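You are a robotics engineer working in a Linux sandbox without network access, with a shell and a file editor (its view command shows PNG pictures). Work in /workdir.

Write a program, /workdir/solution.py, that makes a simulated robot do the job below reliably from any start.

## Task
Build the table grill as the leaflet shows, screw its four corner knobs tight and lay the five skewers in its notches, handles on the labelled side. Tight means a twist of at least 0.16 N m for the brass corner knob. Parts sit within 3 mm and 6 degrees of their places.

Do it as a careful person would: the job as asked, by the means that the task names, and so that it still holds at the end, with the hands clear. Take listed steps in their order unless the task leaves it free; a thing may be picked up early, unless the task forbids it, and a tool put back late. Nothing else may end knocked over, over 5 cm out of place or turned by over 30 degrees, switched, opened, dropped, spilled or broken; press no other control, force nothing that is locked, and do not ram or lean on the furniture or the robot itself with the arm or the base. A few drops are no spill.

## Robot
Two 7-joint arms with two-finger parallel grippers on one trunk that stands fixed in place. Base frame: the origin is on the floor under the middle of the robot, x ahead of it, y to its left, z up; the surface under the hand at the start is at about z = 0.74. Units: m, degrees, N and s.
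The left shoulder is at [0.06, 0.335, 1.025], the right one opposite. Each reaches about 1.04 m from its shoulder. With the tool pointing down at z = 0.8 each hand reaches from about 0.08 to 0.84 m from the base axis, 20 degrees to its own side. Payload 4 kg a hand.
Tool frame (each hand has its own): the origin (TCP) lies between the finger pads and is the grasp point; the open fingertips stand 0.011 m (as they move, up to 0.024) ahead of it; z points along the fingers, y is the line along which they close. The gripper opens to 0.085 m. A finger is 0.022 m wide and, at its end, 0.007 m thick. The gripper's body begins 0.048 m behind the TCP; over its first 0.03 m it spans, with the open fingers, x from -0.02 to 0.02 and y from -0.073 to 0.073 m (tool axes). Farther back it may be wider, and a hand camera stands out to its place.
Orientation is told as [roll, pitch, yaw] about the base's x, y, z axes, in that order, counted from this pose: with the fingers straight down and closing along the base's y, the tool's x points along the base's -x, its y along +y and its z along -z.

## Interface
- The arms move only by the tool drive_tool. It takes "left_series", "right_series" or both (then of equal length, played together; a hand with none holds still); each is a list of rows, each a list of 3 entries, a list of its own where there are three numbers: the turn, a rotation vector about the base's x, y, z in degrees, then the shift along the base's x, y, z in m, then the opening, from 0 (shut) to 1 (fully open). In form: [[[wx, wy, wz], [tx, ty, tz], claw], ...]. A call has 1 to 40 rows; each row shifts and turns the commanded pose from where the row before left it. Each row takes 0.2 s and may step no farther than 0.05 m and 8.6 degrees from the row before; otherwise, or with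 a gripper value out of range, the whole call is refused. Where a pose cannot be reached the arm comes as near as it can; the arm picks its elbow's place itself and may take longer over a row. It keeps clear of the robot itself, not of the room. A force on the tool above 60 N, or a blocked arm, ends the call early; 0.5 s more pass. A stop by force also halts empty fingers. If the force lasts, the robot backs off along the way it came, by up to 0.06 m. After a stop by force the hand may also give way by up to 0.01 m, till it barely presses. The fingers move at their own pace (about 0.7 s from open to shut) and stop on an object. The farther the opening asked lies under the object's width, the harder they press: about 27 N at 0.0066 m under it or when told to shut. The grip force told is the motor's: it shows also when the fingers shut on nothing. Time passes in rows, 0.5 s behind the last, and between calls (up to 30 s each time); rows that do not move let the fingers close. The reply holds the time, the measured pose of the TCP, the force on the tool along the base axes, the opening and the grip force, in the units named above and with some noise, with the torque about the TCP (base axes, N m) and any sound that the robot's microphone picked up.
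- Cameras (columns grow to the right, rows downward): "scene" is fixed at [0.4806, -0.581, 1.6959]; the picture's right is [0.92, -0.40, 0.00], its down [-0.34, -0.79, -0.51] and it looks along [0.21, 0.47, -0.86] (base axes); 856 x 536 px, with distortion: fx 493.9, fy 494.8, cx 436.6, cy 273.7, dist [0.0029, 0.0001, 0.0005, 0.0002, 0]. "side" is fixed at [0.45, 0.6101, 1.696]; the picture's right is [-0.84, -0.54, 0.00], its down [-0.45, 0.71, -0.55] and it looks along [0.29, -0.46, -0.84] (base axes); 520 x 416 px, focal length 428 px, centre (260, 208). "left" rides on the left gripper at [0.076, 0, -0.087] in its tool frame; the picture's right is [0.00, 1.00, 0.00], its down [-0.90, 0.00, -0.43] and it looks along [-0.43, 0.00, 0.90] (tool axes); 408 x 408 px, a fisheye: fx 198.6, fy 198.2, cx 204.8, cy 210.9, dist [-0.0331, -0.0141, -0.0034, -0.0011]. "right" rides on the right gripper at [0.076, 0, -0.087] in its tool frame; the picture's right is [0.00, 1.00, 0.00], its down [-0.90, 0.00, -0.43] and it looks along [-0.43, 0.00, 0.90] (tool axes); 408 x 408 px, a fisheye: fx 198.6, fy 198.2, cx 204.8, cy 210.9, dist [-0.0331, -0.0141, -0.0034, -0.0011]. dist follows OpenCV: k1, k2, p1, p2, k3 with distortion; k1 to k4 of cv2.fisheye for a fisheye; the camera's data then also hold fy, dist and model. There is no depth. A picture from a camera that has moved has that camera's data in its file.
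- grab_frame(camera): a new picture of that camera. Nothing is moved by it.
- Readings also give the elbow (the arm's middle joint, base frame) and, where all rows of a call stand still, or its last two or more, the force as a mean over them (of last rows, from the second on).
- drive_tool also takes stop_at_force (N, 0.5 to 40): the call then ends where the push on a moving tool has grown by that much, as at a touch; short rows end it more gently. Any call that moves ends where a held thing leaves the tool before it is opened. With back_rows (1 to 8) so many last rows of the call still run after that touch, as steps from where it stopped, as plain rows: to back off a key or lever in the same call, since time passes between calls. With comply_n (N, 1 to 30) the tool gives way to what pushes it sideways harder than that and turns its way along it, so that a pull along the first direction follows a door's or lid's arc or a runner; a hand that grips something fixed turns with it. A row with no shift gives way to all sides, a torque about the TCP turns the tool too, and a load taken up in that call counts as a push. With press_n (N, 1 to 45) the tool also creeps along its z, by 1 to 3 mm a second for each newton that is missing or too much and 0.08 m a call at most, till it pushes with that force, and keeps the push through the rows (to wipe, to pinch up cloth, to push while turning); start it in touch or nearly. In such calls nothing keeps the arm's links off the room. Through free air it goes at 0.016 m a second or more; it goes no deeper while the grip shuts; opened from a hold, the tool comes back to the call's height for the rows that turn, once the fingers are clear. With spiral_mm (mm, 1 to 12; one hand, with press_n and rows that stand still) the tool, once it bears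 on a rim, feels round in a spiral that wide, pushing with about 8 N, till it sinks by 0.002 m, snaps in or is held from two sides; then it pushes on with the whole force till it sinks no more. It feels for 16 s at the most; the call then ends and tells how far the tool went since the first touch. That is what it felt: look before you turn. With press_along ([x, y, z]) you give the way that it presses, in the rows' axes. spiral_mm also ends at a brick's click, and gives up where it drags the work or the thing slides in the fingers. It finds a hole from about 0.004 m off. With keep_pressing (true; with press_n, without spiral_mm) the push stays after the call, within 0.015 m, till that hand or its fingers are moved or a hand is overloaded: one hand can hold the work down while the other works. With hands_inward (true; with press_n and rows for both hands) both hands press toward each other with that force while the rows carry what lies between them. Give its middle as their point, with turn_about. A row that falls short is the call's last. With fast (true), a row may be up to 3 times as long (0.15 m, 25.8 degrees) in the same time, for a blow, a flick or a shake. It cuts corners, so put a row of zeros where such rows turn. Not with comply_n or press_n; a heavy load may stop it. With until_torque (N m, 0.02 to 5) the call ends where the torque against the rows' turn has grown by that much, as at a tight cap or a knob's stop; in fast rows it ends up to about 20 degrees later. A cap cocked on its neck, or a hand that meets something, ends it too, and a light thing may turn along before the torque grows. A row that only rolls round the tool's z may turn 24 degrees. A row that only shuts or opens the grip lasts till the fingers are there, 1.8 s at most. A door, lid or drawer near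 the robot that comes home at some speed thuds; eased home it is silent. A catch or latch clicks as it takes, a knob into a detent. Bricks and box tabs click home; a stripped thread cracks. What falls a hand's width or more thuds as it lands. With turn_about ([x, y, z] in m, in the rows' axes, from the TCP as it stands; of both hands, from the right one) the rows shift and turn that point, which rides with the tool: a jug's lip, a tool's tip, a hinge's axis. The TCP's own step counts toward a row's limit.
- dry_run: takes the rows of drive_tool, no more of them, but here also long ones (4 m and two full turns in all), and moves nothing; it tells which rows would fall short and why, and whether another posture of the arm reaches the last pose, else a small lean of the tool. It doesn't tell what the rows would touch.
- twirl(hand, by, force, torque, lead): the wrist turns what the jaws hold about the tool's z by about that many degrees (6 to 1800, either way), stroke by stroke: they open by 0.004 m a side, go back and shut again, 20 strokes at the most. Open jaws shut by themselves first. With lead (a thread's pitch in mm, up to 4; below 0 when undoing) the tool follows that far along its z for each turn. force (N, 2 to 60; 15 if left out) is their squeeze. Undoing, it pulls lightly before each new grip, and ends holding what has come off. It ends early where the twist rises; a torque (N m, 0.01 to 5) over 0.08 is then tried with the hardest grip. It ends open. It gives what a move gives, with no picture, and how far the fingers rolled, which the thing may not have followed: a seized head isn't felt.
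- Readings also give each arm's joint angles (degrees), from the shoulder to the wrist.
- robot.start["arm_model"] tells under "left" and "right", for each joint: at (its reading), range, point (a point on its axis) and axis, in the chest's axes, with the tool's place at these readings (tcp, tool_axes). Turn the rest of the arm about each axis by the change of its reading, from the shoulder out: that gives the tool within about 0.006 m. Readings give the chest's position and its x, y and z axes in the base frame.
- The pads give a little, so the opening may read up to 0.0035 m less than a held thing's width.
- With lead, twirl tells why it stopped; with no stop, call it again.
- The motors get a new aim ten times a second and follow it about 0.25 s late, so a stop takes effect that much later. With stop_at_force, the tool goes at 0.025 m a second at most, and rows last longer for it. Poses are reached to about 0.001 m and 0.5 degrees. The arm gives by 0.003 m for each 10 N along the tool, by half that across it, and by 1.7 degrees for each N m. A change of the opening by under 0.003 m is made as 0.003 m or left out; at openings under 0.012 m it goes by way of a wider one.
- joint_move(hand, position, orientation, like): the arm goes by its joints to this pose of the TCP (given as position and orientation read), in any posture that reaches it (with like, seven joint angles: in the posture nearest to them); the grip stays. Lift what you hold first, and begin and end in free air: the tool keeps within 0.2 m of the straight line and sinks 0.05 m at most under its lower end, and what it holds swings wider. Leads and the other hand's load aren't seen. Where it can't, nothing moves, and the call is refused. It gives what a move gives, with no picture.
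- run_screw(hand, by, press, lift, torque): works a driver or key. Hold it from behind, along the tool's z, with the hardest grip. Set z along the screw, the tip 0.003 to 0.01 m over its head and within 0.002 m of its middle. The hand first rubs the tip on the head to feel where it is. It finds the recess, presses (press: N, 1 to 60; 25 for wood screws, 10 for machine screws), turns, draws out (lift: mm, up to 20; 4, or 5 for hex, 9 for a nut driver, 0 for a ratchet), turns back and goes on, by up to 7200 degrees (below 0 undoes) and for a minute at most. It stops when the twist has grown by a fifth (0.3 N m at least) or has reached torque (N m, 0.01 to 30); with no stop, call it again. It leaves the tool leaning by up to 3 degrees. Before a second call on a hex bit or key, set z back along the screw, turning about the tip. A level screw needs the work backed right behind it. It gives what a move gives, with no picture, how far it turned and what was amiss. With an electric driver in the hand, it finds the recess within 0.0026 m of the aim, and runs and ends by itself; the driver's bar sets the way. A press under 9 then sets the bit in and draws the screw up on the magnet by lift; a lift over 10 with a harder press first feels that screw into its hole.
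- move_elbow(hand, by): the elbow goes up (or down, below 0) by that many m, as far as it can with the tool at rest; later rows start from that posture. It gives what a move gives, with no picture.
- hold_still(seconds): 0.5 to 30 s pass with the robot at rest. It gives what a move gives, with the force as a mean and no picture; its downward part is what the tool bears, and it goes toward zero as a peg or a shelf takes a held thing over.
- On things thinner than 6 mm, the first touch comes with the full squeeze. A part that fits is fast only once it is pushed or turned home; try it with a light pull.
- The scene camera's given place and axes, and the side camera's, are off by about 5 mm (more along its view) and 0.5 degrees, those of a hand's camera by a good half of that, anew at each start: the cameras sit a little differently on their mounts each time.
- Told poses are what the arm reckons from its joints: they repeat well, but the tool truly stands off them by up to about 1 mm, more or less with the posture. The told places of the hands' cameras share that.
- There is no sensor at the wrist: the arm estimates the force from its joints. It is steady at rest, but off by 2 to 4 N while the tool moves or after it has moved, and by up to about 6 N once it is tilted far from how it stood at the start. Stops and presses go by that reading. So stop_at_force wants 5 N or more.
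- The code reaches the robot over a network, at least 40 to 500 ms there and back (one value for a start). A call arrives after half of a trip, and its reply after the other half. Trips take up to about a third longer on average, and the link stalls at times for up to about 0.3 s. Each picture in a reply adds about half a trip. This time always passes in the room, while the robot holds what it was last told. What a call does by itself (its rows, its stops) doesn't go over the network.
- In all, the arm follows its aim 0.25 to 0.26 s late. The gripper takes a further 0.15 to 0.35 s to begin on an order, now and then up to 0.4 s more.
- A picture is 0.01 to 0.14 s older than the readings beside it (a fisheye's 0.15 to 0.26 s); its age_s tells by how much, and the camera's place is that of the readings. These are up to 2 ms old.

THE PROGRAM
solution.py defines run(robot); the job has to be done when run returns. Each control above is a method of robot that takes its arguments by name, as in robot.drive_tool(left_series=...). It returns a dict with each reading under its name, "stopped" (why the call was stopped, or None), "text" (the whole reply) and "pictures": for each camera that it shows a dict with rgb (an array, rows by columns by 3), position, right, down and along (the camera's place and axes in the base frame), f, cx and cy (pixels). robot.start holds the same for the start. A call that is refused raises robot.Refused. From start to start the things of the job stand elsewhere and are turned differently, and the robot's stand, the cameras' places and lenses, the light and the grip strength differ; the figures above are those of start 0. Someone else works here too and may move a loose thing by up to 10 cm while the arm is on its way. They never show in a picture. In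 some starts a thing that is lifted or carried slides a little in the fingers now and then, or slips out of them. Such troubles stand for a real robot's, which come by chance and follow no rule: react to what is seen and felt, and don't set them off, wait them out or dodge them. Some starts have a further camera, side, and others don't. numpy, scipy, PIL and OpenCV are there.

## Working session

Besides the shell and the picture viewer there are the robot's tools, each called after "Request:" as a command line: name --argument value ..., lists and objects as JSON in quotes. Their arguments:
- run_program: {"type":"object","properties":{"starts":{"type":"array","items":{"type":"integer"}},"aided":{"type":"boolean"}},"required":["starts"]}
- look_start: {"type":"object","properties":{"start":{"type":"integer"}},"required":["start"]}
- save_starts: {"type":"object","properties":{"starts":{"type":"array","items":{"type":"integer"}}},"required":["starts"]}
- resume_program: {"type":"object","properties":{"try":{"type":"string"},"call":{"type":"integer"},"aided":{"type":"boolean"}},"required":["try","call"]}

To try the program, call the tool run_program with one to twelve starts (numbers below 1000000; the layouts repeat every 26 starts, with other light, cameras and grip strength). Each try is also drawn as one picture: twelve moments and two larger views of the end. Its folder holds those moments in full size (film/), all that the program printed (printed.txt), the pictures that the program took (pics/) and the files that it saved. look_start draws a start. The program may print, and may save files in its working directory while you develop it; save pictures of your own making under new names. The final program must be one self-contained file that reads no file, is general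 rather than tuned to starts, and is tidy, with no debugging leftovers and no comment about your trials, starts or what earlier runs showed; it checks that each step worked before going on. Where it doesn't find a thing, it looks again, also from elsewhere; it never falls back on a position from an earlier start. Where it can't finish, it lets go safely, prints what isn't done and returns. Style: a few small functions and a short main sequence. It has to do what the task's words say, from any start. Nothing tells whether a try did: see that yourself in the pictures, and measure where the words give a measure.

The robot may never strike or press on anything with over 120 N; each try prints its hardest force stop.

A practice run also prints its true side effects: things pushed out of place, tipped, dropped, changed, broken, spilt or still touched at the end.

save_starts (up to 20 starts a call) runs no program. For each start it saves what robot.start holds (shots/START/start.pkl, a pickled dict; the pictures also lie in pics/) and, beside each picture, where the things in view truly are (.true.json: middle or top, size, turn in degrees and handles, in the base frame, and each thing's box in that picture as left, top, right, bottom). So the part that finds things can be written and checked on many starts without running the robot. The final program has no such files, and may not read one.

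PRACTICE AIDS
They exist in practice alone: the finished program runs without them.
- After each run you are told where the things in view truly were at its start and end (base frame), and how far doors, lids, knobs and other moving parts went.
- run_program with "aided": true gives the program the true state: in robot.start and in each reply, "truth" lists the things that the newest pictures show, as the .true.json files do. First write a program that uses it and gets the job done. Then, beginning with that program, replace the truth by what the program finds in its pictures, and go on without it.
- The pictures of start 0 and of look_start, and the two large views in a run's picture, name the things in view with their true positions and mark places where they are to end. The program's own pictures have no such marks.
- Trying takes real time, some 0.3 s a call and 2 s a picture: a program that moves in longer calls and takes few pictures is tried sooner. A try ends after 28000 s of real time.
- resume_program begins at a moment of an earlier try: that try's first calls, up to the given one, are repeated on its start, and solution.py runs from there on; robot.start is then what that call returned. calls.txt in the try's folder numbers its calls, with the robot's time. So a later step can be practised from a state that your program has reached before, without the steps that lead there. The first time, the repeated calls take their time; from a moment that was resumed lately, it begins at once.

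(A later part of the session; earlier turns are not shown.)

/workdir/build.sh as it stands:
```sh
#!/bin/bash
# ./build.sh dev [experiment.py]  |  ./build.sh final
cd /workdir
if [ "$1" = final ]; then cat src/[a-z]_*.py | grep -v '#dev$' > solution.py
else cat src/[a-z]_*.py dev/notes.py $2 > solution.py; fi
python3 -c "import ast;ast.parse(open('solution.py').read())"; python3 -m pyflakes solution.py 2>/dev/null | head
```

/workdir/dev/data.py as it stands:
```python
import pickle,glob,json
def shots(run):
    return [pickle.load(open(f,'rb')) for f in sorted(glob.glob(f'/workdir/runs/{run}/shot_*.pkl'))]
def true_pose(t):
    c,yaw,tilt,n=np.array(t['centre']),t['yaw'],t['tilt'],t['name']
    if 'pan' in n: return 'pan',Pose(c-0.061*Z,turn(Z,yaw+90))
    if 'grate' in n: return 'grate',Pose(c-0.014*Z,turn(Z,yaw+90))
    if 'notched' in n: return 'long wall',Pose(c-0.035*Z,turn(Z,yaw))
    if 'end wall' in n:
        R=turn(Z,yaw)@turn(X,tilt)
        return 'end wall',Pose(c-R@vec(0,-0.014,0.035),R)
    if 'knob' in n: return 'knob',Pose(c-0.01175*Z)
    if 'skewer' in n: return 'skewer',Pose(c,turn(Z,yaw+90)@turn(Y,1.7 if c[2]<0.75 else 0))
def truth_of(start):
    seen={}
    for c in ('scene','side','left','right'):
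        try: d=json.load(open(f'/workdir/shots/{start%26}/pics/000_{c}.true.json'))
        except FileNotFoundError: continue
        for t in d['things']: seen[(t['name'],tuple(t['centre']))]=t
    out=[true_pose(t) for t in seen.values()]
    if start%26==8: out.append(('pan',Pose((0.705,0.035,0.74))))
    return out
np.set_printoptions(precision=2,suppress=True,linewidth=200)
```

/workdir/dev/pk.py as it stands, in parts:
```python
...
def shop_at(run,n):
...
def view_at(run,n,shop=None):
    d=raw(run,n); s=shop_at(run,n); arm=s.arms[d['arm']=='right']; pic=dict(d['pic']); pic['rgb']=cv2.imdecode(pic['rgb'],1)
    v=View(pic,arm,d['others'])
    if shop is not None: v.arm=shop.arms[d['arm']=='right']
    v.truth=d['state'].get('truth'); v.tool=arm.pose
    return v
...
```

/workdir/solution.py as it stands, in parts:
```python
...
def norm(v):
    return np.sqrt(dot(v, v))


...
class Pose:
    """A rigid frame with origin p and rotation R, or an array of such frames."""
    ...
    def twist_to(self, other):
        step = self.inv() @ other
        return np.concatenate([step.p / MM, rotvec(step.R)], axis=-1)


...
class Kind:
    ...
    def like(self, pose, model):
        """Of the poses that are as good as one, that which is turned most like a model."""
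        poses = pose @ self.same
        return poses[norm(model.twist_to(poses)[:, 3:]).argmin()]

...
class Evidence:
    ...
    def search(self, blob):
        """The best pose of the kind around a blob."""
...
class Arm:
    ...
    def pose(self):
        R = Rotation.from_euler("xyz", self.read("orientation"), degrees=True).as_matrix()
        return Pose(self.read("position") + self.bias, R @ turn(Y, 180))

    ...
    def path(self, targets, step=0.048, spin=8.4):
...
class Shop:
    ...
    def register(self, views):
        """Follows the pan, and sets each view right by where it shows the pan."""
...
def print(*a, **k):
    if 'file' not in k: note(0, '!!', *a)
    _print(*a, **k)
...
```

```bash
cd /workdir && (python3 dev/fake.py 2,7,20 > tmp/f1.txt 2>&1 & LAB=1 python3 dev/fake.py 0,14 > tmp/f2.txt 2>&1; wait); cat tmp/f1.txt tmp/f2.txt; cat tmp/reg2.py
```

```text
2 ok t1406 c46 relays 2 slides 0 maxcost 5.2
7 ok t1458 c34 relays 1 slides 1 maxcost 6.1
20 ok t1466 c51 relays 2 slides 0 maxcost 5.2
0 ok t1523 c59 relays 4 slides 0 maxcost 8.6
       1171 c 31 FAKE reach 0.738 bend 116 twist 134
       1171 c 31 FAKE reach 0.735 bend 116 twist 131
       1174 c 31 !! While fitting skewer 2: 'arm_model'.
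       1188 c 34 FAKE reach 0.738 bend 116 twist 134
       1188 c 34 FAKE reach 0.735 bend 116 twist 131
       1191 c 34 !! While fitting skewer 2: 'arm_model'.
14 ok t1520 c60 relays 5 slides 0 maxcost 7.6
import sys,re; sys.path.insert(0,'/workdir/dev')
from pk import *
rng=np.random.default_rng(1)
for run in sys.argv[1].split(','):
    ns=[int(m.group(1)) for l in open(f'/workdir/runs/{run}/log.txt') if (m:=re.search(r'p(\d+) +pan \d.* pan ',l))]
    for n in ns[:-2]:
        out=[]; tw=vec(*rng.normal(0,1,2),0,0,0,rng.normal(0,0.3))
        for use in (0,1):
            shop=shop_at(run,n); views=[view_at(run,k,shop) for k in (n-1,n)]
            if len(shop.grill)<5: break
            d=raw(run,n)
            if d['state']['time']-raw(run,n-1)['state']['time']>12 or any(t.held and t.kind is KNOB for t in shop.things): views=views[1:]
            for t in shop.things:
                if t.seat: t.seat=t.kind.like(min(t.kind.seats,key=lambda s:norm((shop.pan.pose@s).p-t.pose.p)),Pose())
            shop.place_pan(shop.pan.pose.nudged(tw))
            others=solids_of(shop.besides(shop.pan)); t0=time.time()
            fitted=[(t,solids_of(shop.besides(t))) for t in shop.grill if t.kind in (LONG_WALL,END_WALL)][:9*use]
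            p=levelled(fit_edges(PAN,shop.pan.pose,views,others,vec(1.5,1.5,.1,.02,.02,.6),fitted=fitted))
            truth=sum((raw(run,k)['state'].get('truth') or [] for k in (n,n-1)),[])
            e=err(PAN,p,truth); out+=[*e[:2],e[3],time.time()-t0]
        if out: print(run[4:],n,len(shop.grill),len(views),*['%.2f'%x for x in out],flush=True)
```

```bash
cd /workdir && cat > tmp/reg3.py <<'E'
import sys,re; sys.path.insert(0,'/workdir/dev')
from pk import *
run=sys.argv[1]
ns=[int(m.group(1)) for l in open(f'/workdir/runs/{run}/log.txt') if (m:=re.search(r'p(\d+) +pan \d.* pan ',l))]
for n in ns[::6]:
    shop=shop_at(run,n); views=[view_at(run,n,shop)]
    for t in shop.things:
        if t.seat: t.seat=t.kind.like(min(t.kind.seats,key=lambda s:norm((shop.pan.pose@s).p-t.pose.p)),Pose())
    p0=shop.pan.pose; t0=time.time()
    try: shop.register(views); r=''
    except Gone as g: r=str(g)
    print(n,len(shop.grill),p0.twist_to(shop.pan.pose).round(2),'%.1f'%(time.time()-t0),r,flush=True)
E
python3 tmp/reg3.py 027_start52 2>&1 | tail -20; ./build.sh final; python3 -m pyflakes solution.py; grep -n "note(\|judge(\|keep_picture\|start_notes\|#dev\|knob_truth" solution.py; wc solution.py; cat dev/x25.py
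```

```text
24 1 [-0.9 -0.4  0.   0.   0.  -0. ] 0.3 
35 2 [ 1.2  0.3 -0.   0.   0.  -0.2] 0.3 
54 4 [-0.  -0.   0.   0.   0.  -0.2] 0.3 
70 5 [ 0.4 -0.   0.   0.   0.   0.1] 0.2 
86 6 [ 0.  -0.1  0.   0.   0.  -0. ] 0.2 
103 8 [-0.2  0.3  0.   0.   0.   0. ] 0.5 
125 11 [ 0.1 -0.4  0.   0.   0.   0. ] 0.4 
145 13 [ 0.1 -0.   0.   0.   0.   0. ] 0.5 
165 15 [-0.   0.2  0.   0.   0.   0.1] 0.7 
  2038  13172 103545 solution.py

_undone = undone
def undone(shop):
    if shop.arms[0].state['time'] > 3700:
        print('TIME LIMIT', list(_undone(shop))); return {}
    return _undone(shop)
python3.13: No module named pyflakes
```

```bash
cd /workdir && cp -r src bak_src28 && ./build.sh dev dev/x25.py
```

```text
(no output)
```

Request:
run_program --starts '[54,55,58,59,62,66,67,68,72,73,74,75]'

```text
start 54: the program ran to its end; ended at 2063 s after 795 calls; force stops 0; side effects: none; picture: runs/028_start54/film.png
truly, at the start (base frame, m): notched grill wall middle [0.67, 0.145, 0.778], turned 0.0 degrees; grill end wall middle [0.541, 0.015, 0.778], turned -90.0 degrees; cast charcoal grate middle [0.6, 0.364, 0.754], turned 173.0 degrees; notched grill wall middle [0.67, 0.197, 0.778], turned 0.0 degrees; grill end wall middle [0.541, -0.145, 0.778], turned -90.0 degrees; cast charcoal grate middle [0.761, 0.347, 0.754], turned -106.0 degrees; dark-handled skewer middle [0.749, -0.244, 0.745], turned -6.0 degrees; dark-handled skewer middle [0.491, -0.149, 0.745], turned 6.0 degrees; dark-handled skewer middle [0.7, -0.365, 0.76], turned -90.0 degrees; dark-handled skewer middle [0.7, -0.409, 0.76], turned -90.0 degrees; dark-handled skewer middle [0.719, -0.454, 0.76], turned 95.0 degrees; brass corner knob middle [0.597, 0.013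, 0.752], turned 146.0 degrees; brass corner knob middle [0.713, -0.575, 0.752], turned -4.0 degrees; brass corner knob middle [0.542, -0.269, 0.752], turned 176.0 degrees; brass corner knob middle [0.561, -0.527, 0.752], turned -172.0 degrees; table grill pan middle [0.705, -0.065, 0.801], turned -90.0 degrees
truly, at the end (base frame, m): notched grill wall middle [0.769, -0.066, 0.815], turned 90.0 degrees; grill end wall middle [0.705, 0.079, 0.815], turned 180.0 degrees; cast charcoal grate middle [0.705, -0.005, 0.788], turned 90.0 degrees; notched grill wall middle [0.64, -0.065, 0.815], turned -90.0 degrees; grill end wall middle [0.705, -0.209, 0.815], turned 0.0 degrees; cast charcoal grate middle [0.704, -0.126, 0.788], turned -90.0 degrees; dark-handled skewer middle [0.684, -0.109, 0.842], turned 180.0 degrees; dark-handled skewer middle [0.684, -0.065, 0.842], turned -90.0 degrees; dark-handled skewer middle [0.684, 0.023, 0.842], turned -90.0 degrees; dark-handled skewer middle [0.683, -0.021, 0.842], turned -90.0 degrees; dark-handled skewer middle [0.683, -0.153, 0.842], turned -91.0 degrees; brass corner knob middle [0.77, -0.195, 0.862], turned 165.0 degrees; brass corner knob middle [0.64, 0.065, 0.862], turned 135.0 degrees; brass corner knob middle [0.77, 0.065, 0.862], turned 156.0 degrees; brass corner knob middle [0.64, -0.195, 0.862], turned -33.0 degrees
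The grill is built, its knobs are tight and the skewers lie in it.

start 55: the program ran to its end; ended at 1769 s after 780 calls; force stops 0; side effects: none; picture: runs/028_start55/film.png
truly, at the start (base frame, m): notched grill wall middle [0.67, 0.345, 0.778], turned 0.0 degrees; grill end wall middle [0.535, 0.228, 0.761], turned 109.0 degrees; cast charcoal grate middle [0.618, 0.591, 0.754], turned -160.0 degrees; notched grill wall middle [0.67, 0.397, 0.778], turned 0.0 degrees; grill end wall middle [0.566, 0.08, 0.761], turned -100.0 degrees; cast charcoal grate middle [0.914, 0.48, 0.754], turned -8.0 degrees; dark-handled skewer middle [0.758, -0.062, 0.758], turned 86.0 degrees; dark-handled skewer middle [0.7, -0.121, 0.76], turned -90.0 degrees; dark-handled skewer middle [0.7, -0.165, 0.76], turned -90.0 degrees; dark-handled skewer middle [0.7, -0.209, 0.76], turned -90.0 degrees; dark-handled skewer middle [0.724, -0.331, 0.745], turned -66.0 degrees; brass corner knob middle [0.562, -0.028, 0.752], turned 58.0 degrees; brass corner knob middle [0.552, -0.392, 0.752], turned 104.0 degrees; brass corner knob middle [0.515, 0.08, 0.752], turned 131.0 degrees; brass corner knob middle [0.564, -0.275, 0.752], turned -153.0 degrees; table grill pan middle [0.705, 0.135, 0.801], turned -90.0 degrees
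truly, at the end (base frame, m): notched grill wall middle [0.77, 0.135, 0.815], turned -90.0 degrees; grill end wall middle [0.705, 0.279, 0.815], turned 180.0 degrees; cast charcoal grate middle [0.705, 0.073, 0.788], turned 90.0 degrees; notched grill wall middle [0.64, 0.134, 0.815], turned -90.0 degrees; grill end wall middle [0.705, -0.009, 0.815], turned 0.0 degrees; cast charcoal grate middle [0.706, 0.195, 0.788], turned 90.0 degrees; dark-handled skewer middle [0.684, 0.047, 0.842], turned -90.0 degrees; dark-handled skewer middle [0.685, 0.222, 0.842], turned -90.0 degrees; dark-handled skewer middle [0.684, 0.179, 0.842], turned -90.0 degrees; dark-handled skewer middle [0.684, 0.135, 0.842], turned -90.0 degrees; dark-handled skewer middle [0.683, 0.091, 0.842], turned -90.0 degrees; brass corner knob middle [0.77, 0.265, 0.862], turned 5.0 degrees; brass corner knob middle [0.64, 0.005, 0.862], turned -110.0 degrees; brass corner knob middle [0.77, 0.005, 0.862], turned 178.0 degrees; brass corner knob middle [0.64, 0.265, 0.862], turned 151.0 degrees
The grill is built, its knobs are tight and the skewers lie in it.

start 58: the program ran to its end; ended at 1948 s after 836 calls; force stops 0; side effects: none; picture: runs/028_start58/film.png
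truly, at the start (base frame, m): notched grill wall middle [0.67, 0.195, 0.778], turned 0.0 degrees; grill end wall middle [0.541, 0.065, 0.778], turned -90.0 degrees; cast charcoal grate middle [0.647, 0.358, 0.754], turned 15.0 degrees; notched grill wall middle [0.67, 0.247, 0.778], turned 0.0 degrees; grill end wall middle [0.549, -0.117, 0.751], turned -89.0 degrees; cast charcoal grate middle [0.923, 0.339, 0.754], turned 160.0 degrees; dark-handled skewer middle [0.828, -0.07, 0.745], turned 174.0 degrees; dark-handled skewer middle [0.676, -0.447, 0.745], turned -91.0 degrees; dark-handled skewer middle [0.7, -0.315, 0.76], turned -90.0 degrees; dark-handled skewer middle [0.7, -0.359, 0.76], turned -90.0 degrees; dark-handled skewer middle [0.7, -0.403, 0.76], turned -90.0 degrees; brass corner knob middle [0.517, -0.312, 0.752], turned -109.0 degrees; brass corner knob middle [0.546, -0.373, 0.752], turned 139.0 degrees; brass corner knob middle [0.652, -0.509, 0.752], turned -42.0 degrees; brass corner knob middle [0.535, -0.245, 0.752], turned 51.0 degrees; table grill pan middle [0.705, -0.015, 0.801], turned -90.0 degrees
truly, at the end (base frame, m): notched grill wall middle [0.769, -0.015, 0.815], turned 90.0 degrees; grill end wall middle [0.706, -0.159, 0.815], turned 0.0 degrees; cast charcoal grate middle [0.705, -0.077, 0.788], turned 90.0 degrees; notched grill wall middle [0.64, -0.015, 0.815], turned -90.0 degrees; grill end wall middle [0.705, 0.129, 0.815], turned -180.0 degrees; cast charcoal grate middle [0.705, 0.045, 0.788], turned 90.0 degrees; dark-handled skewer middle [0.684, -0.059, 0.842], turned -90.0 degrees; dark-handled skewer middle [0.684, -0.103, 0.842], turned -90.0 degrees; dark-handled skewer middle [0.685, 0.073, 0.842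], turned -90.0 degrees; dark-handled skewer middle [0.683, 0.029, 0.842], turned -90.0 degrees; dark-handled skewer middle [0.684, -0.016, 0.842], turned -90.0 degrees; brass corner knob middle [0.77, -0.145, 0.862], turned -6.0 degrees; brass corner knob middle [0.64, 0.115, 0.862], turned 39.0 degrees; brass corner knob middle [0.64, -0.145, 0.862], turned 115.0 degrees; brass corner knob middle [0.77, 0.115, 0.862], turned 52.0 degrees
While fitting knob 4: the knob has slipped from the hand.
While fitting knob 4: the knob is not where it was.
The grill is built, its knobs are tight and the skewers lie in it.

start 59: the program ran to its end; ended at 2086 s after 899 calls; force stops 0; side effects: none; picture: runs/028_start59/film.png
truly, at the start (base frame, m): notched grill wall middle [0.72, 0.195, 0.778], turned 0.0 degrees; grill end wall middle [0.61, 0.108, 0.761], turned 82.0 degrees; cast charcoal grate middle [0.607, 0.421, 0.754], turned -153.0 degrees; notched grill wall middle [0.72, 0.247, 0.778], turned 0.0 degrees; grill end wall middle [0.61, -0.134, 0.751], turned 88.0 degrees; cast charcoal grate middle [0.83, 0.354, 0.754], turned 45.0 degrees; dark-handled skewer middle [0.75, -0.227, 0.76], turned -90.0 degrees; dark-handled skewer middle [0.75, -0.271, 0.76], turned -90.0 degrees; dark-handled skewer middle [0.75, -0.315, 0.76], turned -90.0 degrees; dark-handled skewer middle [0.75, -0.359, 0.76], turned -90.0 degrees; dark-handled skewer middle [0.75, -0.403, 0.76], turned -90.0 degrees; brass corner knob middle [0.836, -0.538, 0.752], turned -64.0 degrees; brass corner knob middle [0.605, -0.459, 0.752], turned -110.0 degrees; brass corner knob middle [0.679, -0.459, 0.752], turned -40.0 degrees; brass corner knob middle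 [0.581, -0.289, 0.752], turned -123.0 degrees; table grill pan middle [0.755, -0.015, 0.801], turned -90.0 degrees
truly, at the end (base frame, m): notched grill wall middle [0.82, -0.01, 0.815], turned -88.0 degrees; grill end wall middle [0.76, -0.157, 0.815], turned 2.0 degrees; cast charcoal grate middle [0.754, 0.046, 0.788], turned -88.0 degrees; notched grill wall middle [0.691, -0.015, 0.815], turned -88.0 degrees; grill end wall middle [0.751, 0.13, 0.815], turned -178.0 degrees; cast charcoal grate middle [0.758, -0.074, 0.788], turned 92.0 degrees; dark-handled skewer middle [0.737, -0.102, 0.842], turned -88.0 degrees; dark-handled skewer middle [0.732, 0.074, 0.842], turned -88.0 degrees; dark-handled skewer middle [0.733, 0.031, 0.842], turned -88.0 degrees; dark-handled skewer middle [0.734, -0.014, 0.842], turned -88.0 degrees; dark-handled skewer middle [0.736, -0.058, 0.842], turned -88.0 degrees; brass corner knob middle [0.825, -0.141, 0.862], turned 9.0 degrees; brass corner knob middle [0.816, 0.119, 0.862], turned -147.0 degrees; brass corner knob middle [0.695, -0.145, 0.862], turned 84.0 degrees; brass corner knob middle [0.686, 0.114, 0.862], turned -159.0 degrees
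While fitting long wall 2: the long wall did not go in.
While fitting long wall 2: the long wall did not go in.
The grill is built, its knobs are tight and the skewers lie in it.

start 62: the program ran to its end; ended at 1928 s after 843 calls; force stops 0; side effects: none; picture: runs/028_start62/film.png
truly, at the start (base frame, m): notched grill wall middle [0.72, 0.145, 0.778], turned 0.0 degrees; grill end wall middle [0.579, 0.024, 0.761], turned 120.0 degrees; cast charcoal grate middle [0.659, 0.425, 0.754], turned 69.0 degrees; notched grill wall middle [0.72, 0.197, 0.778], turned 0.0 degrees; grill end wall middle [0.591, -0.145, 0.778], turned -90.0 degrees; cast charcoal grate middle [0.949, 0.323, 0.754], turned 77.0 degrees; dark-handled skewer middle [0.75, -0.277, 0.76], turned -90.0 degrees; dark-handled skewer middle [0.75, -0.321, 0.76], turned -90.0 degrees; dark-handled skewer middle [0.75, -0.365, 0.76], turned -90.0 degrees; dark-handled skewer middle [0.75, -0.409, 0.76], turned -90.0 degrees; dark-handled skewer middle [0.739, -0.501, 0.747], turned 69.0 degrees; brass corner knob middle [0.587, -0.498, 0.752], turned 108.0 degrees; brass corner knob middle [0.787, -0.229, 0.752], turned -108.0 degrees; brass corner knob middle [0.588, -0.311, 0.752], turned 37.0 degrees; brass corner knob middle [0.57, -0.246, 0.752], turned -16.0 degrees; table grill pan middle [0.755, -0.065, 0.801], turned -90.0 degrees
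truly, at the end (base frame, m): notched grill wall middle [0.814, -0.072, 0.815], turned 89.0 degrees; grill end wall middle [0.753, 0.074, 0.815], turned 179.0 degrees; cast charcoal grate middle [0.752, -0.009, 0.788], turned 89.0 degrees; notched grill wall middle [0.685, -0.069, 0.815], turned -91.0 degrees; grill end wall middle [0.748, -0.214, 0.815], turned -1.0 degrees; cast charcoal grate middle [0.749, -0.132, 0.788], turned 89.0 degrees; dark-handled skewer middle [0.727, -0.114, 0.842], turned -92.0 degrees; dark-handled skewer middle [0.73, 0.018, 0.842], turned -91.0 degrees; dark-handled skewer middle [0.73, -0.025, 0.842], turned -91.0 degrees; dark-handled skewer middle [0.729, -0.07, 0.842], turned -92.0 degrees; dark-handled skewer middle [0.726, -0.158, 0.842], turned -91.0 degrees; brass corner knob middle [0.688, 0.061, 0.862], turned -113.0 degrees; brass corner knob middle [0.812, -0.202, 0.862], turned -129.0 degrees; brass corner knob middle [0.682, -0.199, 0.862], turned -65.0 degrees; brass corner knob middle [0.818, 0.058, 0.862], turned -17.0 degrees
The grill is built, its knobs are tight and the skewers lie in it.

start 66: the program ran to its end; ended at 1984 s after 768 calls; force stops 0; side effects: none; picture: runs/028_start66/film.png
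truly, at the start (base frame, m): notched grill wall middle [0.67, 0.345, 0.778], turned 0.0 degrees; grill end wall middle [0.561, 0.2, 0.761], turned -81.0 degrees; cast charcoal grate middle [0.674, 0.611, 0.754], turned -115.0 degrees; notched grill wall middle [0.67, 0.397, 0.778], turned 0.0 degrees; grill end wall middle [0.556, 0.062, 0.761], turned -86.0 degrees; cast charcoal grate middle [0.925, 0.508, 0.754], turned 98.0 degrees; dark-handled skewer middle [0.7, -0.077, 0.76], turned -90.0 degrees; dark-handled skewer middle [0.7, -0.121, 0.76], turned -90.0 degrees; dark-handled skewer middle [0.7, -0.165, 0.76], turned -90.0 degrees; dark-handled skewer middle [0.7, -0.209, 0.76], turned -90.0 degrees; dark-handled skewer middle [0.7, -0.253, 0.76], turned -90.0 degrees; brass corner knob middle [0.516, 0.035, 0.752], turned 0.0 degrees; brass corner knob middle [0.633, -0.339, 0.752], turned -91.0 degrees; brass corner knob middle [0.643, -0.041, 0.752], turned -175.0 degrees; brass corner knob middle [0.807, -0.344, 0.752], turned 136.0 degrees; table grill pan middle [0.705, 0.135, 0.801], turned -90.0 degrees
truly, at the end (base frame, m): notched grill wall middle [0.77, 0.135, 0.815], turned -90.0 degrees; grill end wall middle [0.705, 0.279, 0.815], turned 180.0 degrees; cast charcoal grate middle [0.705, 0.074, 0.788], turned -90.0 degrees; notched grill wall middle [0.64, 0.135, 0.815], turned -90.0 degrees; grill end wall middle [0.706, -0.009, 0.815], turned 0.0 degrees; cast charcoal grate middle [0.705, 0.195, 0.788], turned 90.0 degrees; dark-handled skewer middle [0.684, 0.047, 0.842], turned -90.0 degrees; dark-handled skewer middle [0.685, 0.223, 0.842], turned -90.0 degrees; dark-handled skewer middle [0.683, 0.179, 0.842], turned -90.0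 degrees; dark-handled skewer middle [0.684, 0.136, 0.842], turned -90.0 degrees; dark-handled skewer middle [0.685, 0.092, 0.842], turned -90.0 degrees; brass corner knob middle [0.77, 0.265, 0.862], turned -17.0 degrees; brass corner knob middle [0.64, 0.265, 0.862], turned -111.0 degrees; brass corner knob middle [0.77, 0.005, 0.862], turned 106.0 degrees; brass corner knob middle [0.64, 0.005, 0.862], turned -143.0 degrees
The grill is built, its knobs are tight and the skewers lie in it.

start 67: the program ran to its end; ended at 2130 s after 851 calls; force stops 0; side effects: none; picture: runs/028_start67/film.png
truly, at the start (base frame, m): notched grill wall middle [0.67, 0.345, 0.778], turned 0.0 degrees; grill end wall middle [0.531, 0.251, 0.761], turned -16.0 degrees; cast charcoal grate middle [0.608, 0.607, 0.754], turned -95.0 degrees; notched grill wall middle [0.67, 0.397, 0.778], turned 0.0 degrees; grill end wall middle [0.559, 0.109, 0.751], turned 94.0 degrees; cast charcoal grate middle [0.859, 0.561, 0.754], turned -116.0 degrees; dark-handled skewer middle [0.821, 0.112, 0.745], turned -11.0 degrees; dark-handled skewer middle [0.7, -0.121, 0.76], turned -90.0 degrees; dark-handled skewer middle [0.7, -0.165, 0.76], turned -90.0 degrees; dark-handled skewer middle [0.7, -0.209, 0.76], turned -90.0 degrees; dark-handled skewer middle [0.7, -0.253, 0.76], turned -90.0 degrees; brass corner knob middle [0.53, -0.31, 0.752], turned 39.0 degrees; brass corner knob middle [0.611, -0.312, 0.752], turned 114.0 degrees; brass corner knob middle [0.531, -0.017, 0.752], turned -170.0 degrees; brass corner knob middle [0.699, -0.344, 0.752], turned 148.0 degrees; table grill pan middle [0.705, 0.135, 0.801], turned -90.0 degrees
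truly, at the end (base frame, m): notched grill wall middle [0.769, 0.135, 0.815], turned -90.0 degrees; grill end wall middle [0.705, -0.01, 0.815], turned 0.0 degrees; cast charcoal grate middle [0.705, 0.073, 0.788], turned -90.0 degrees; notched grill wall middle [0.64, 0.135, 0.815], turned -90.0 degrees; grill end wall middle [0.704, 0.279, 0.815], turned -180.0 degrees; cast charcoal grate middle [0.705, 0.195, 0.788], turned -90.0 degrees; dark-handled skewer middle [0.684, 0.046, 0.842], turned -90.0 degrees; dark-handled skewer middle [0.683, 0.223, 0.842], turned -90.0 degrees; dark-handled skewer middle [0.685, 0.179, 0.842], turned -90.0 degrees; dark-handled skewer middle [0.683, 0.134, 0.842], turned -90.0 degrees; dark-handled skewer middle [0.684, 0.09, 0.842], turned -90.0 degrees; brass corner knob middle [0.64, 0.265, 0.862], turned 40.0 degrees; brass corner knob middle [0.77, 0.005, 0.862], turned 34.0 degrees; brass corner knob middle [0.77, 0.265, 0.862], turned -70.0 degrees; brass corner knob middle [0.64, 0.005, 0.862], turned -112.0 degrees
The grill is built, its knobs are tight and the skewers lie in it.

start 68: the program ran to its end; ended at 1833 s after 833 calls; force stops 0; side effects: none; picture: runs/028_start68/film.png
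truly, at the start (base frame, m): notched grill wall middle [0.672, 0.345, 0.778], turned 0.0 degrees; grill end wall middle [0.514, 0.296, 0.747], turned 93.0 degrees; cast charcoal grate middle [0.579, 0.544, 0.754], turned 160.0 degrees; notched grill wall middle [0.67, 0.397, 0.778], turned 0.0 degrees; grill end wall middle [0.549, 0.091, 0.752], turned -101.0 degrees; cast charcoal grate middle [0.843, 0.54, 0.754], turned -179.0 degrees; dark-handled skewer middle [0.833, 0.112, 0.745], turned 7.0 degrees; dark-handled skewer middle [0.7, -0.121, 0.76], turned -90.0 degrees; dark-handled skewer middle [0.765, -0.193, 0.76], turned 84.0 degrees; dark-handled skewer middle [0.717, -0.343, 0.745], turned 93.0 degrees; dark-handled skewer middle [0.7, -0.253, 0.76], turned -90.0 degrees; brass corner knob middle [0.523, -0.055, 0.752], turned -87.0 degrees; brass corner knob middle [0.521, -0.226, 0.752], turned -23.0 degrees; brass corner knob middle [0.715, -0.036, 0.752], turned -108.0 degrees; brass corner knob middle [0.593, -0.008, 0.752], turned 162.0 degrees; table grill pan middle [0.705, 0.135, 0.801], turned -90.0 degrees
truly, at the end (base frame, m): notched grill wall middle [0.771, 0.136, 0.815], turned -90.0 degrees; grill end wall middle [0.706, -0.009, 0.815], turned 0.0 degrees; cast charcoal grate middle [0.706, 0.074, 0.788], turned 90.0 degrees; notched grill wall middle [0.64, 0.136, 0.815], turned -90.0 degrees; grill end wall middle [0.705, 0.279, 0.815], turned -180.0 degrees; cast charcoal grate middle [0.705, 0.196, 0.788], turned 90.0 degrees; dark-handled skewer middle [0.685, 0.179, 0.842], turned -90.0 degrees; dark-handled skewer middle [0.685, 0.224, 0.842], turned -90.0 degrees; dark-handled skewer middle [0.685, 0.091, 0.842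], turned -90.0 degrees; dark-handled skewer middle [0.684, 0.047, 0.842], turned -90.0 degrees; dark-handled skewer middle [0.684, 0.135, 0.842], turned -90.0 degrees; brass corner knob middle [0.77, 0.005, 0.862], turned -176.0 degrees; brass corner knob middle [0.64, 0.005, 0.862], turned 7.0 degrees; brass corner knob middle [0.64, 0.265, 0.862], turned -124.0 degrees; brass corner knob middle [0.77, 0.265, 0.862], turned 168.0 degrees
While fitting grate 2: the grate is not where it was.
The grill is built, its knobs are tight and the skewers lie in it.

start 72: the program ran to its end; ended at 1888 s after 813 calls; force stops 0; side effects: none; picture: runs/028_start72/film.png
truly, at the start (base frame, m): notched grill wall middle [0.67, 0.195, 0.778], turned 0.0 degrees; grill end wall middle [0.498, 0.019, 0.747], turned -84.0 degrees; cast charcoal grate middle [0.616, 0.38, 0.754], turned -141.0 degrees; notched grill wall middle [0.67, 0.247, 0.778], turned 0.0 degrees; grill end wall middle [0.571, -0.169, 0.748], turned -90.0 degrees; cast charcoal grate middle [0.814, 0.398, 0.754], turned -93.0 degrees; dark-handled skewer middle [0.774, -0.471, 0.745], turned 75.0 degrees; dark-handled skewer middle [0.829, -0.084, 0.745], turned -165.0 degrees; dark-handled skewer middle [0.7, -0.315, 0.76], turned -90.0 degrees; dark-handled skewer middle [0.7, -0.359, 0.76], turned -90.0 degrees; dark-handled skewer middle [0.7, -0.403, 0.76], turned -90.0 degrees; brass corner knob middle [0.616, 0.15, 0.752], turned -174.0 degrees; brass corner knob middle [0.516, -0.165, 0.752], turned 125.0 degrees; brass corner knob middle [0.598, 0.008, 0.752], turned 24.0 degrees; brass corner knob middle [0.542, -0.486, 0.752], turned -73.0 degrees; table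 grill pan middle [0.705, -0.015, 0.801], turned -90.0 degrees
truly, at the end (base frame, m): notched grill wall middle [0.77, -0.016, 0.815], turned 90.0 degrees; grill end wall middle [0.705, -0.159, 0.815], turned 0.0 degrees; cast charcoal grate middle [0.705, -0.077, 0.788], turned -90.0 degrees; notched grill wall middle [0.64, -0.016, 0.815], turned -90.0 degrees; grill end wall middle [0.705, 0.128, 0.815], turned -180.0 degrees; cast charcoal grate middle [0.704, 0.046, 0.788], turned -90.0 degrees; dark-handled skewer middle [0.684, -0.104, 0.842], turned -90.0 degrees; dark-handled skewer middle [0.684, -0.059, 0.842], turned -90.0 degrees; dark-handled skewer middle [0.685, 0.073, 0.842], turned -90.0 degrees; dark-handled skewer middle [0.685, 0.028, 0.842], turned -90.0 degrees; dark-handled skewer middle [0.683, -0.016, 0.842], turned -90.0 degrees; brass corner knob middle [0.64, 0.115, 0.862], turned -155.0 degrees; brass corner knob middle [0.77, -0.145, 0.862], turned 25.0 degrees; brass corner knob middle [0.77, 0.115, 0.862], turned 4.0 degrees; brass corner knob middle [0.64, -0.145, 0.862], turned 48.0 degrees
The grill is built, its knobs are tight and the skewers lie in it.

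start 73: the program ran to its end; ended at 1759 s after 771 calls; force stops 0; side effects: none; picture: runs/028_start73/film.png
truly, at the start (base frame, m): notched grill wall middle [0.67, 0.245, 0.778], turned 0.0 degrees; grill end wall middle [0.553, 0.086, 0.761], turned -155.0 degrees; cast charcoal grate middle [0.574, 0.399, 0.754], turned -71.0 degrees; notched grill wall middle [0.67, 0.297, 0.778], turned 0.0 degrees; grill end wall middle [0.549, -0.053, 0.761], turned 79.0 degrees; cast charcoal grate middle [0.74, 0.436, 0.754], turned -86.0 degrees; dark-handled skewer middle [0.7, -0.177, 0.76], turned -90.0 degrees; dark-handled skewer middle [0.7, -0.221, 0.76], turned -90.0 degrees; dark-handled skewer middle [0.7, -0.265, 0.76], turned -90.0 degrees; dark-handled skewer middle [0.7, -0.309, 0.76], turned -90.0 degrees; dark-handled skewer middle [0.7, -0.443, 0.745], turned -55.0 degrees; brass corner knob middle [0.541, -0.142, 0.752], turned -61.0 degrees; brass corner knob middle [0.544, -0.217, 0.752], turned -108.0 degrees; brass corner knob middle [0.601, -0.1, 0.752], turned 111.0 degrees; brass corner knob middle [0.559, -0.442, 0.752], turned -68.0 degrees; table grill pan middle [0.705, 0.035, 0.801], turned -90.0 degrees
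truly, at the end (base frame, m): notched grill wall middle [0.77, 0.035, 0.815], turned -90.0 degrees; grill end wall middle [0.705, 0.179, 0.815], turned -180.0 degrees; cast charcoal grate middle [0.706, 0.096, 0.788], turned -90.0 degrees; notched grill wall middle [0.64, 0.035, 0.815], turned -90.0 degrees; grill end wall middle [0.706, -0.109, 0.815], turned 0.0 degrees; cast charcoal grate middle [0.705, -0.027, 0.788], turned -90.0 degrees; dark-handled skewer middle [0.685, -0.008, 0.842], turned -90.0 degrees; dark-handled skewer middle [0.685, 0.124, 0.842], turned -90.0 degrees; dark-handled skewer middle [0.683, 0.08, 0.842], turned -90.0 degrees; dark-handled skewer middle [0.684, 0.036, 0.842], turned -90.0 degrees; dark-handled skewer middle [0.684, -0.053, 0.842], turned -90.0 degrees; brass corner knob middle [0.77, -0.095, 0.862], turned 19.0 degrees; brass corner knob middle [0.639, 0.165, 0.862], turned -142.0 degrees; brass corner knob middle [0.769, 0.165, 0.862], turned 71.0 degrees; brass corner knob middle [0.64, -0.095, 0.862], turned 73.0 degrees
The grill is built, its knobs are tight and the skewers lie in it.

start 74: the program ran to its end; ended at 2009 s after 808 calls; force stops 0; side effects: none; picture: runs/028_start74/film.png
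truly, at the start (base frame, m): notched grill wall middle [0.67, 0.245, 0.778], turned 0.0 degrees; grill end wall middle [0.509, 0.055, 0.747], turned -78.0 degrees; cast charcoal grate middle [0.596, 0.429, 0.754], turned 63.0 degrees; notched grill wall middle [0.67, 0.297, 0.778], turned 0.0 degrees; grill end wall middle [0.551, -0.076, 0.761], turned 156.0 degrees; cast charcoal grate middle [0.87, 0.442, 0.754], turned 92.0 degrees; dark-handled skewer middle [0.7, -0.177, 0.76], turned -90.0 degrees; dark-handled skewer middle [0.756, -0.146, 0.745], turned 88.0 degrees; dark-handled skewer middle [0.724, -0.437, 0.745], turned -64.0 degrees; dark-handled skewer middle [0.7, -0.309, 0.76], turned -90.0 degrees; dark-handled skewer middle [0.773, -0.243, 0.76], turned 95.0 degrees; brass corner knob middle [0.599, 0.016, 0.752], turned 21.0 degrees; brass corner knob middle [0.819, 0.002, 0.752], turned 81.0 degrees; brass corner knob middle [0.53, -0.317, 0.752], turned 5.0 degrees; brass corner knob middle [0.538, -0.169, 0.752], turned -115.0 degrees; table grill pan middle [0.705, 0.035, 0.801], turned -90.0 degrees
truly, at the end (base frame, m): notched grill wall middle [0.77, 0.035, 0.815], turned -90.0 degrees; grill end wall middle [0.705, 0.179, 0.815], turned 180.0 degrees; cast charcoal grate middle [0.704, -0.027, 0.788], turned 90.0 degrees; notched grill wall middle [0.64, 0.035, 0.815], turned -90.0 degrees; grill end wall middle [0.704, -0.109, 0.815], turned 0.0 degrees; cast charcoal grate middle [0.705, 0.095, 0.788], turned 89.0 degrees; dark-handled skewer middle [0.685, 0.08, 0.842], turned -90.0 degrees; dark-handled skewer middle [0.684, -0.008, 0.842], turned -90.0 degrees; dark-handled skewer middle [0.683, 0.036, 0.842], turned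 -90.0 degrees; dark-handled skewer middle [0.684, 0.124, 0.842], turned -90.0 degrees; dark-handled skewer middle [0.684, -0.053, 0.842], turned -90.0 degrees; brass corner knob middle [0.77, 0.165, 0.862], turned -19.0 degrees; brass corner knob middle [0.77, -0.095, 0.862], turned -21.0 degrees; brass corner knob middle [0.64, -0.095, 0.862], turned -75.0 degrees; brass corner knob middle [0.64, 0.165, 0.862], turned -154.0 degrees
The grill is built, its knobs are tight and the skewers lie in it.

start 75: the program ran to its end; ended at 1710 s after 805 calls; force stops 0; side effects: none; picture: runs/028_start75/film.png
truly, at the start (base frame, m): notched grill wall middle [0.67, 0.245, 0.778], turned 0.0 degrees; grill end wall middle [0.547, 0.143, 0.761], turned -13.0 degrees; cast charcoal grate middle [0.557, 0.499, 0.754], turned -36.0 degrees; notched grill wall middle [0.67, 0.297, 0.778], turned 0.0 degrees; grill end wall middle [0.507, 0.009, 0.747], turned -98.0 degrees; cast charcoal grate middle [0.753, 0.436, 0.754], turned 176.0 degrees; dark-handled skewer middle [0.7, -0.177, 0.76], turned -90.0 degrees; dark-handled skewer middle [0.7, -0.221, 0.76], turned -90.0 degrees; dark-handled skewer middle [0.7, -0.265, 0.76], turned -90.0 degrees; dark-handled skewer middle [0.692, -0.398, 0.745], turned -94.0 degrees; dark-handled skewer middle [0.655, -0.126, 0.745], turned 89.0 degrees; brass corner knob middle [0.523, -0.3, 0.752], turned -95.0 degrees; brass corner knob middle [0.523, -0.252, 0.752], turned -63.0 degrees; brass corner knob middle [0.676, -0.502, 0.752], turned -20.0 degrees; brass corner knob middle [0.53, -0.189, 0.752], turned 165.0 degrees; table grill pan middle [0.705, 0.035, 0.801], turned -90.0 degrees
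truly, at the end (base frame, m): notched grill wall middle [0.77, 0.034, 0.815], turned -90.0 degrees; grill end wall middle [0.706, -0.109, 0.815], turned 0.0 degrees; cast charcoal grate middle [0.706, 0.095, 0.788], turned -90.0 degrees; notched grill wall middle [0.64, 0.034, 0.815], turned -90.0 degrees; grill end wall middle [0.705, 0.178, 0.815], turned -180.0 degrees; cast charcoal grate middle [0.705, -0.027, 0.788], turned 90.0 degrees; dark-handled skewer middle [0.684, 0.035, 0.842], turned -90.0 degrees; dark-handled skewer middle [0.683, 0.123, 0.842], turned -90.0 degrees; dark-handled skewer middle [0.684, 0.078, 0.842], turned -90.0 degrees; dark-handled skewer middle [0.684, -0.01, 0.842], turned -90.0 degrees; dark-handled skewer middle [0.684, -0.054, 0.842], turned -90.0 degrees; brass corner knob middle [0.77, -0.095, 0.862], turned 5.0 degrees; brass corner knob middle [0.64, 0.165, 0.862], turned -103.0 degrees; brass corner knob middle [0.64, -0.095, 0.862], turned 92.0 degrees; brass corner knob middle [0.77, 0.165, 0.862], turned 145.0 degrees
The grill is built, its knobs are tight and the skewers lie in it.
```

View /workdir/runs/028_start54/film.png

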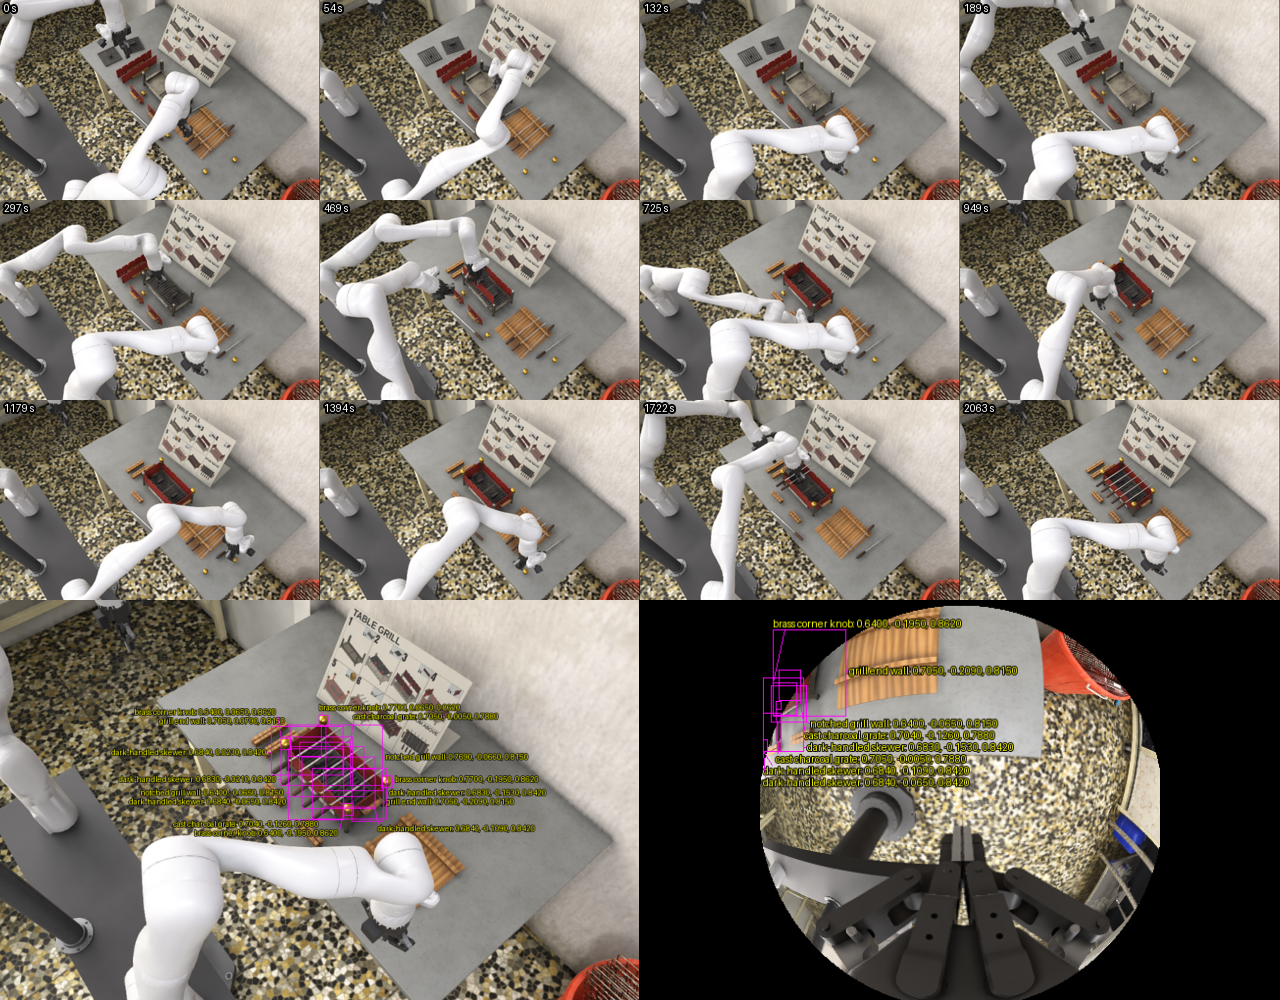

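```bash
cd /workdir; ls runs/028_start54 | grep -v '^p[0-9]'; grep -n "skewer" runs/028_start54/log.txt | cut -c1-190 | sed -n 1,80p
```

```text
calls.txt
film
film.png
log.txt
pics
printed.txt
solution.py
58:  98 c 79 p20     skewer 1.09 1.00 0.43 0.34 0.18
59:  98 c 81 p20     skewer 1.00 0.43 0.34 0.18
60:  98 c 87 p20     skewer 1.02 0.99 0.99 0.97 0.94 0.43 0.34
61:  98 c 88 p20     skewer 0.99 0.99 0.94 0.34 0.31 0.18 0.00
62:  98 c 89 p20     skewer 0.94 0.34 0.31 0.18 0.00 0.00
63:  98 c 90 p20   found skewer [ 701. -365.  761.] 
64:  98 c 90 p20   found skewer [ 701. -409.  761.] 
65:  98 c 90 p20   found skewer [ 719. -454.  760.] 
66:  98 c 90 p20   found skewer [ 491. -149.  746.] 
67:  98 c 90 p20   found skewer [ 749. -244.  747.] 
71:  98 c 91 p20     shut in? skewer 22.9
72:  98 c 96 p20 plan skewer right 12.6 False [ 655. -234.  749.] lean 12 slant 0 [ 596. -580.  745.]
76: 140 c 97 p22   refined 0.75 0.73 skewer [ 749. -244.  745.] 
77: 140 c102 p22 plan skewer right 13.6 False [ 655. -234.  748.] lean 12 slant 0 [ 773. -520.  745.]
79: 150 c103 p23   refined 0.88 1.15 skewer [ 749. -244.  745.] 
403:1589 c240 p109 plan skewer right 1.5 True [ 606. -365.  761.] lean 12 slant 0 
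406:1598 c241 p111   refined 0.82 0.85 skewer [ 700. -366.  760.] 
407:1598 c241 p111 plan skewer right 1.8 True [ 605. -366.  760.] lean 12 slant 0 
409:1602 c242 p112   refined 0.91 1.13 skewer [ 700. -366.  760.] 
416:1630 c243 p114   held skewer [684.  23. 892.] 
420:1642 c245 p116   held skewer [684.  23. 862.] 
426:1665 c248 p119     merits skewer 2 1.00 0.96 1.03 1.03
427:1665 c248 p119   refined 1.00 0.91 skewer [684.  23. 842.] 
428:1665 c248 p119 misfit skewer 0.07
429:1665 c249 p119 plan skewer right 1.2 True [ 606. -409.  760.] lean 12 slant 0 
432:1677 c249 p121   refined 0.92 0.92 skewer [ 700. -410.  760.] 
433:1677 c250 p121 plan skewer right 1.3 True [ 605. -410.  760.] lean 12 slant 0 
435:1681 c250 p122   refined 1.05 1.32 skewer [ 700. -410.  760.] 
441:1706 c253 p124   held skewer [684. -21. 893.] 
445:1718 c254 p126   held skewer [683. -21. 862.] 
451:1740 c257 p129     merits skewer 2 1.10 1.06 1.14 1.14
452:1740 c257 p129   refined 1.11 0.86 skewer [683. -21. 842.] 
453:1740 c257 p129 misfit skewer 0.23
454:1740 c258 p129 plan skewer right 3.5 True [ 501. -243.  748.] lean 12 slant 0 
457:1750 c259 p131   refined 0.99 1.11 skewer [ 491. -150.  745.] 
458:1750 c259 p131 plan skewer right 4.0 True [ 501. -244.  748.] lean 12 slant 0 
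460:1756 c260 p132   refined 1.08 1.24 skewer [ 491. -150.  745.] 
466:1781 c262 p134   held skewer [682. -65. 892.] 
470:1793 c264 p136   held skewer [684. -65. 862.] 
476:1814 c266 p139     merits skewer 2 1.06 1.01 1.09 1.09
477:1814 c267 p139   refined 1.06 0.90 skewer [684. -65. 843.] 
478:1814 c267 p139 misfit skewer 0.25
479:1814 c267 p139 plan skewer right 3.4 True [ 678. -515.  748.] lean 12 slant 0 
483:1830 c268 p141   refined 0.77 0.74 skewer [ 772. -520.  745.] 
484:1830 c268 p141 plan skewer right 3.8 True [ 677. -514.  748.] lean 12 slant 0 
486:1835 c269 p142   refined 0.89 1.15 skewer [ 772. -520.  745.] 
492:1860 c271 p144   held skewer [ 684. -110.  892.] 
496:1871 c273 p146   held skewer [ 684. -110.  862.] 
502:1894 c276 p149     merits skewer 2 1.03 0.99 1.06 1.06
503:1894 c276 p149   refined 1.03 0.90 skewer [ 684. -109.  842.] 
504:1894 c276 p149 misfit skewer 0.12
505:1894 c278 p149 plan skewer right 10.4 False [ 814. -446.  760.] lean 12 slant 0 [ 538. -496.  745.]
508:1906 c279 p151   refined 1.01 1.12 skewer [ 719. -454.  760.] 
509:1906 c281 p151 plan skewer right 10.6 False [ 813. -447.  760.] lean 12 slant 0 [ 512. -409.  745.]
511:1911 c282 p152   refined 1.09 1.23 skewer [ 718. -454.  760.] 
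514:1934 c282 p152 plan skewer right 4.1 True [ 527. -315.  748.] lean 12 slant 0 
517:1940 c283 p154   refined 0.91 0.79 skewer [ 512. -409.  746.] 
518:1940 c283 p154 plan skewer right 3.7 True [ 527. -315.  749.] lean 12 slant 0 
520:1946 c284 p155   refined 1.02 1.24 skewer [ 512. -409.  746.] 
526:1972 c286 p157   held skewer [ 683. -153.  892.] 
530:1982 c287 p159   held skewer [ 684. -154.  862.] 
536:2005 c290 p162     merits skewer 2 1.17 1.13 1.19 1.19
537:2005 c290 p162   refined 1.16 1.15 skewer [ 683. -153.  842.] 
538:2005 c290 p162 misfit skewer 0.25
550:2028 c297 p165     merits skewer 2 1.00 0.96 1.03 1.03
551:2028 c297 p165   refined 1.00 1.22 skewer [684.  23. 842.] 
552:2028 c297 p165 misfit skewer 0.14
553:2028 c297 p165     merits skewer 2 1.02 0.98 1.05 1.05
554:2028 c297 p165   refined 1.02 1.18 skewer [683. -21. 842.] 
555:2028 c297 p165 misfit skewer 0.37
556:2028 c298 p165     merits skewer 2 0.99 0.94 1.02 1.02
557:2028 c298 p165   refined 0.99 1.12 skewer [684. -65. 842.] 
558:2028 c298 p165 misfit skewer 0.07
570:2052 c305 p168     merits skewer 2 0.92 0.87 0.95 0.95
571:2052 c305 p168   refined 0.92 1.10 skewer [ 684. -153.  842.] 
572:2052 c305 p168 misfit skewer 0.26
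573:2052 c306 p168     merits skewer 2 0.95 0.91 0.98 0.98
574:2052 c306 p168   refined 0.95 1.16 skewer [684. -65. 842.] 
575:2052 c306 p168 misfit skewer 0.23
576:2052 c307 p168     merits skewer 2 0.89 0.84 0.92 0.92
```

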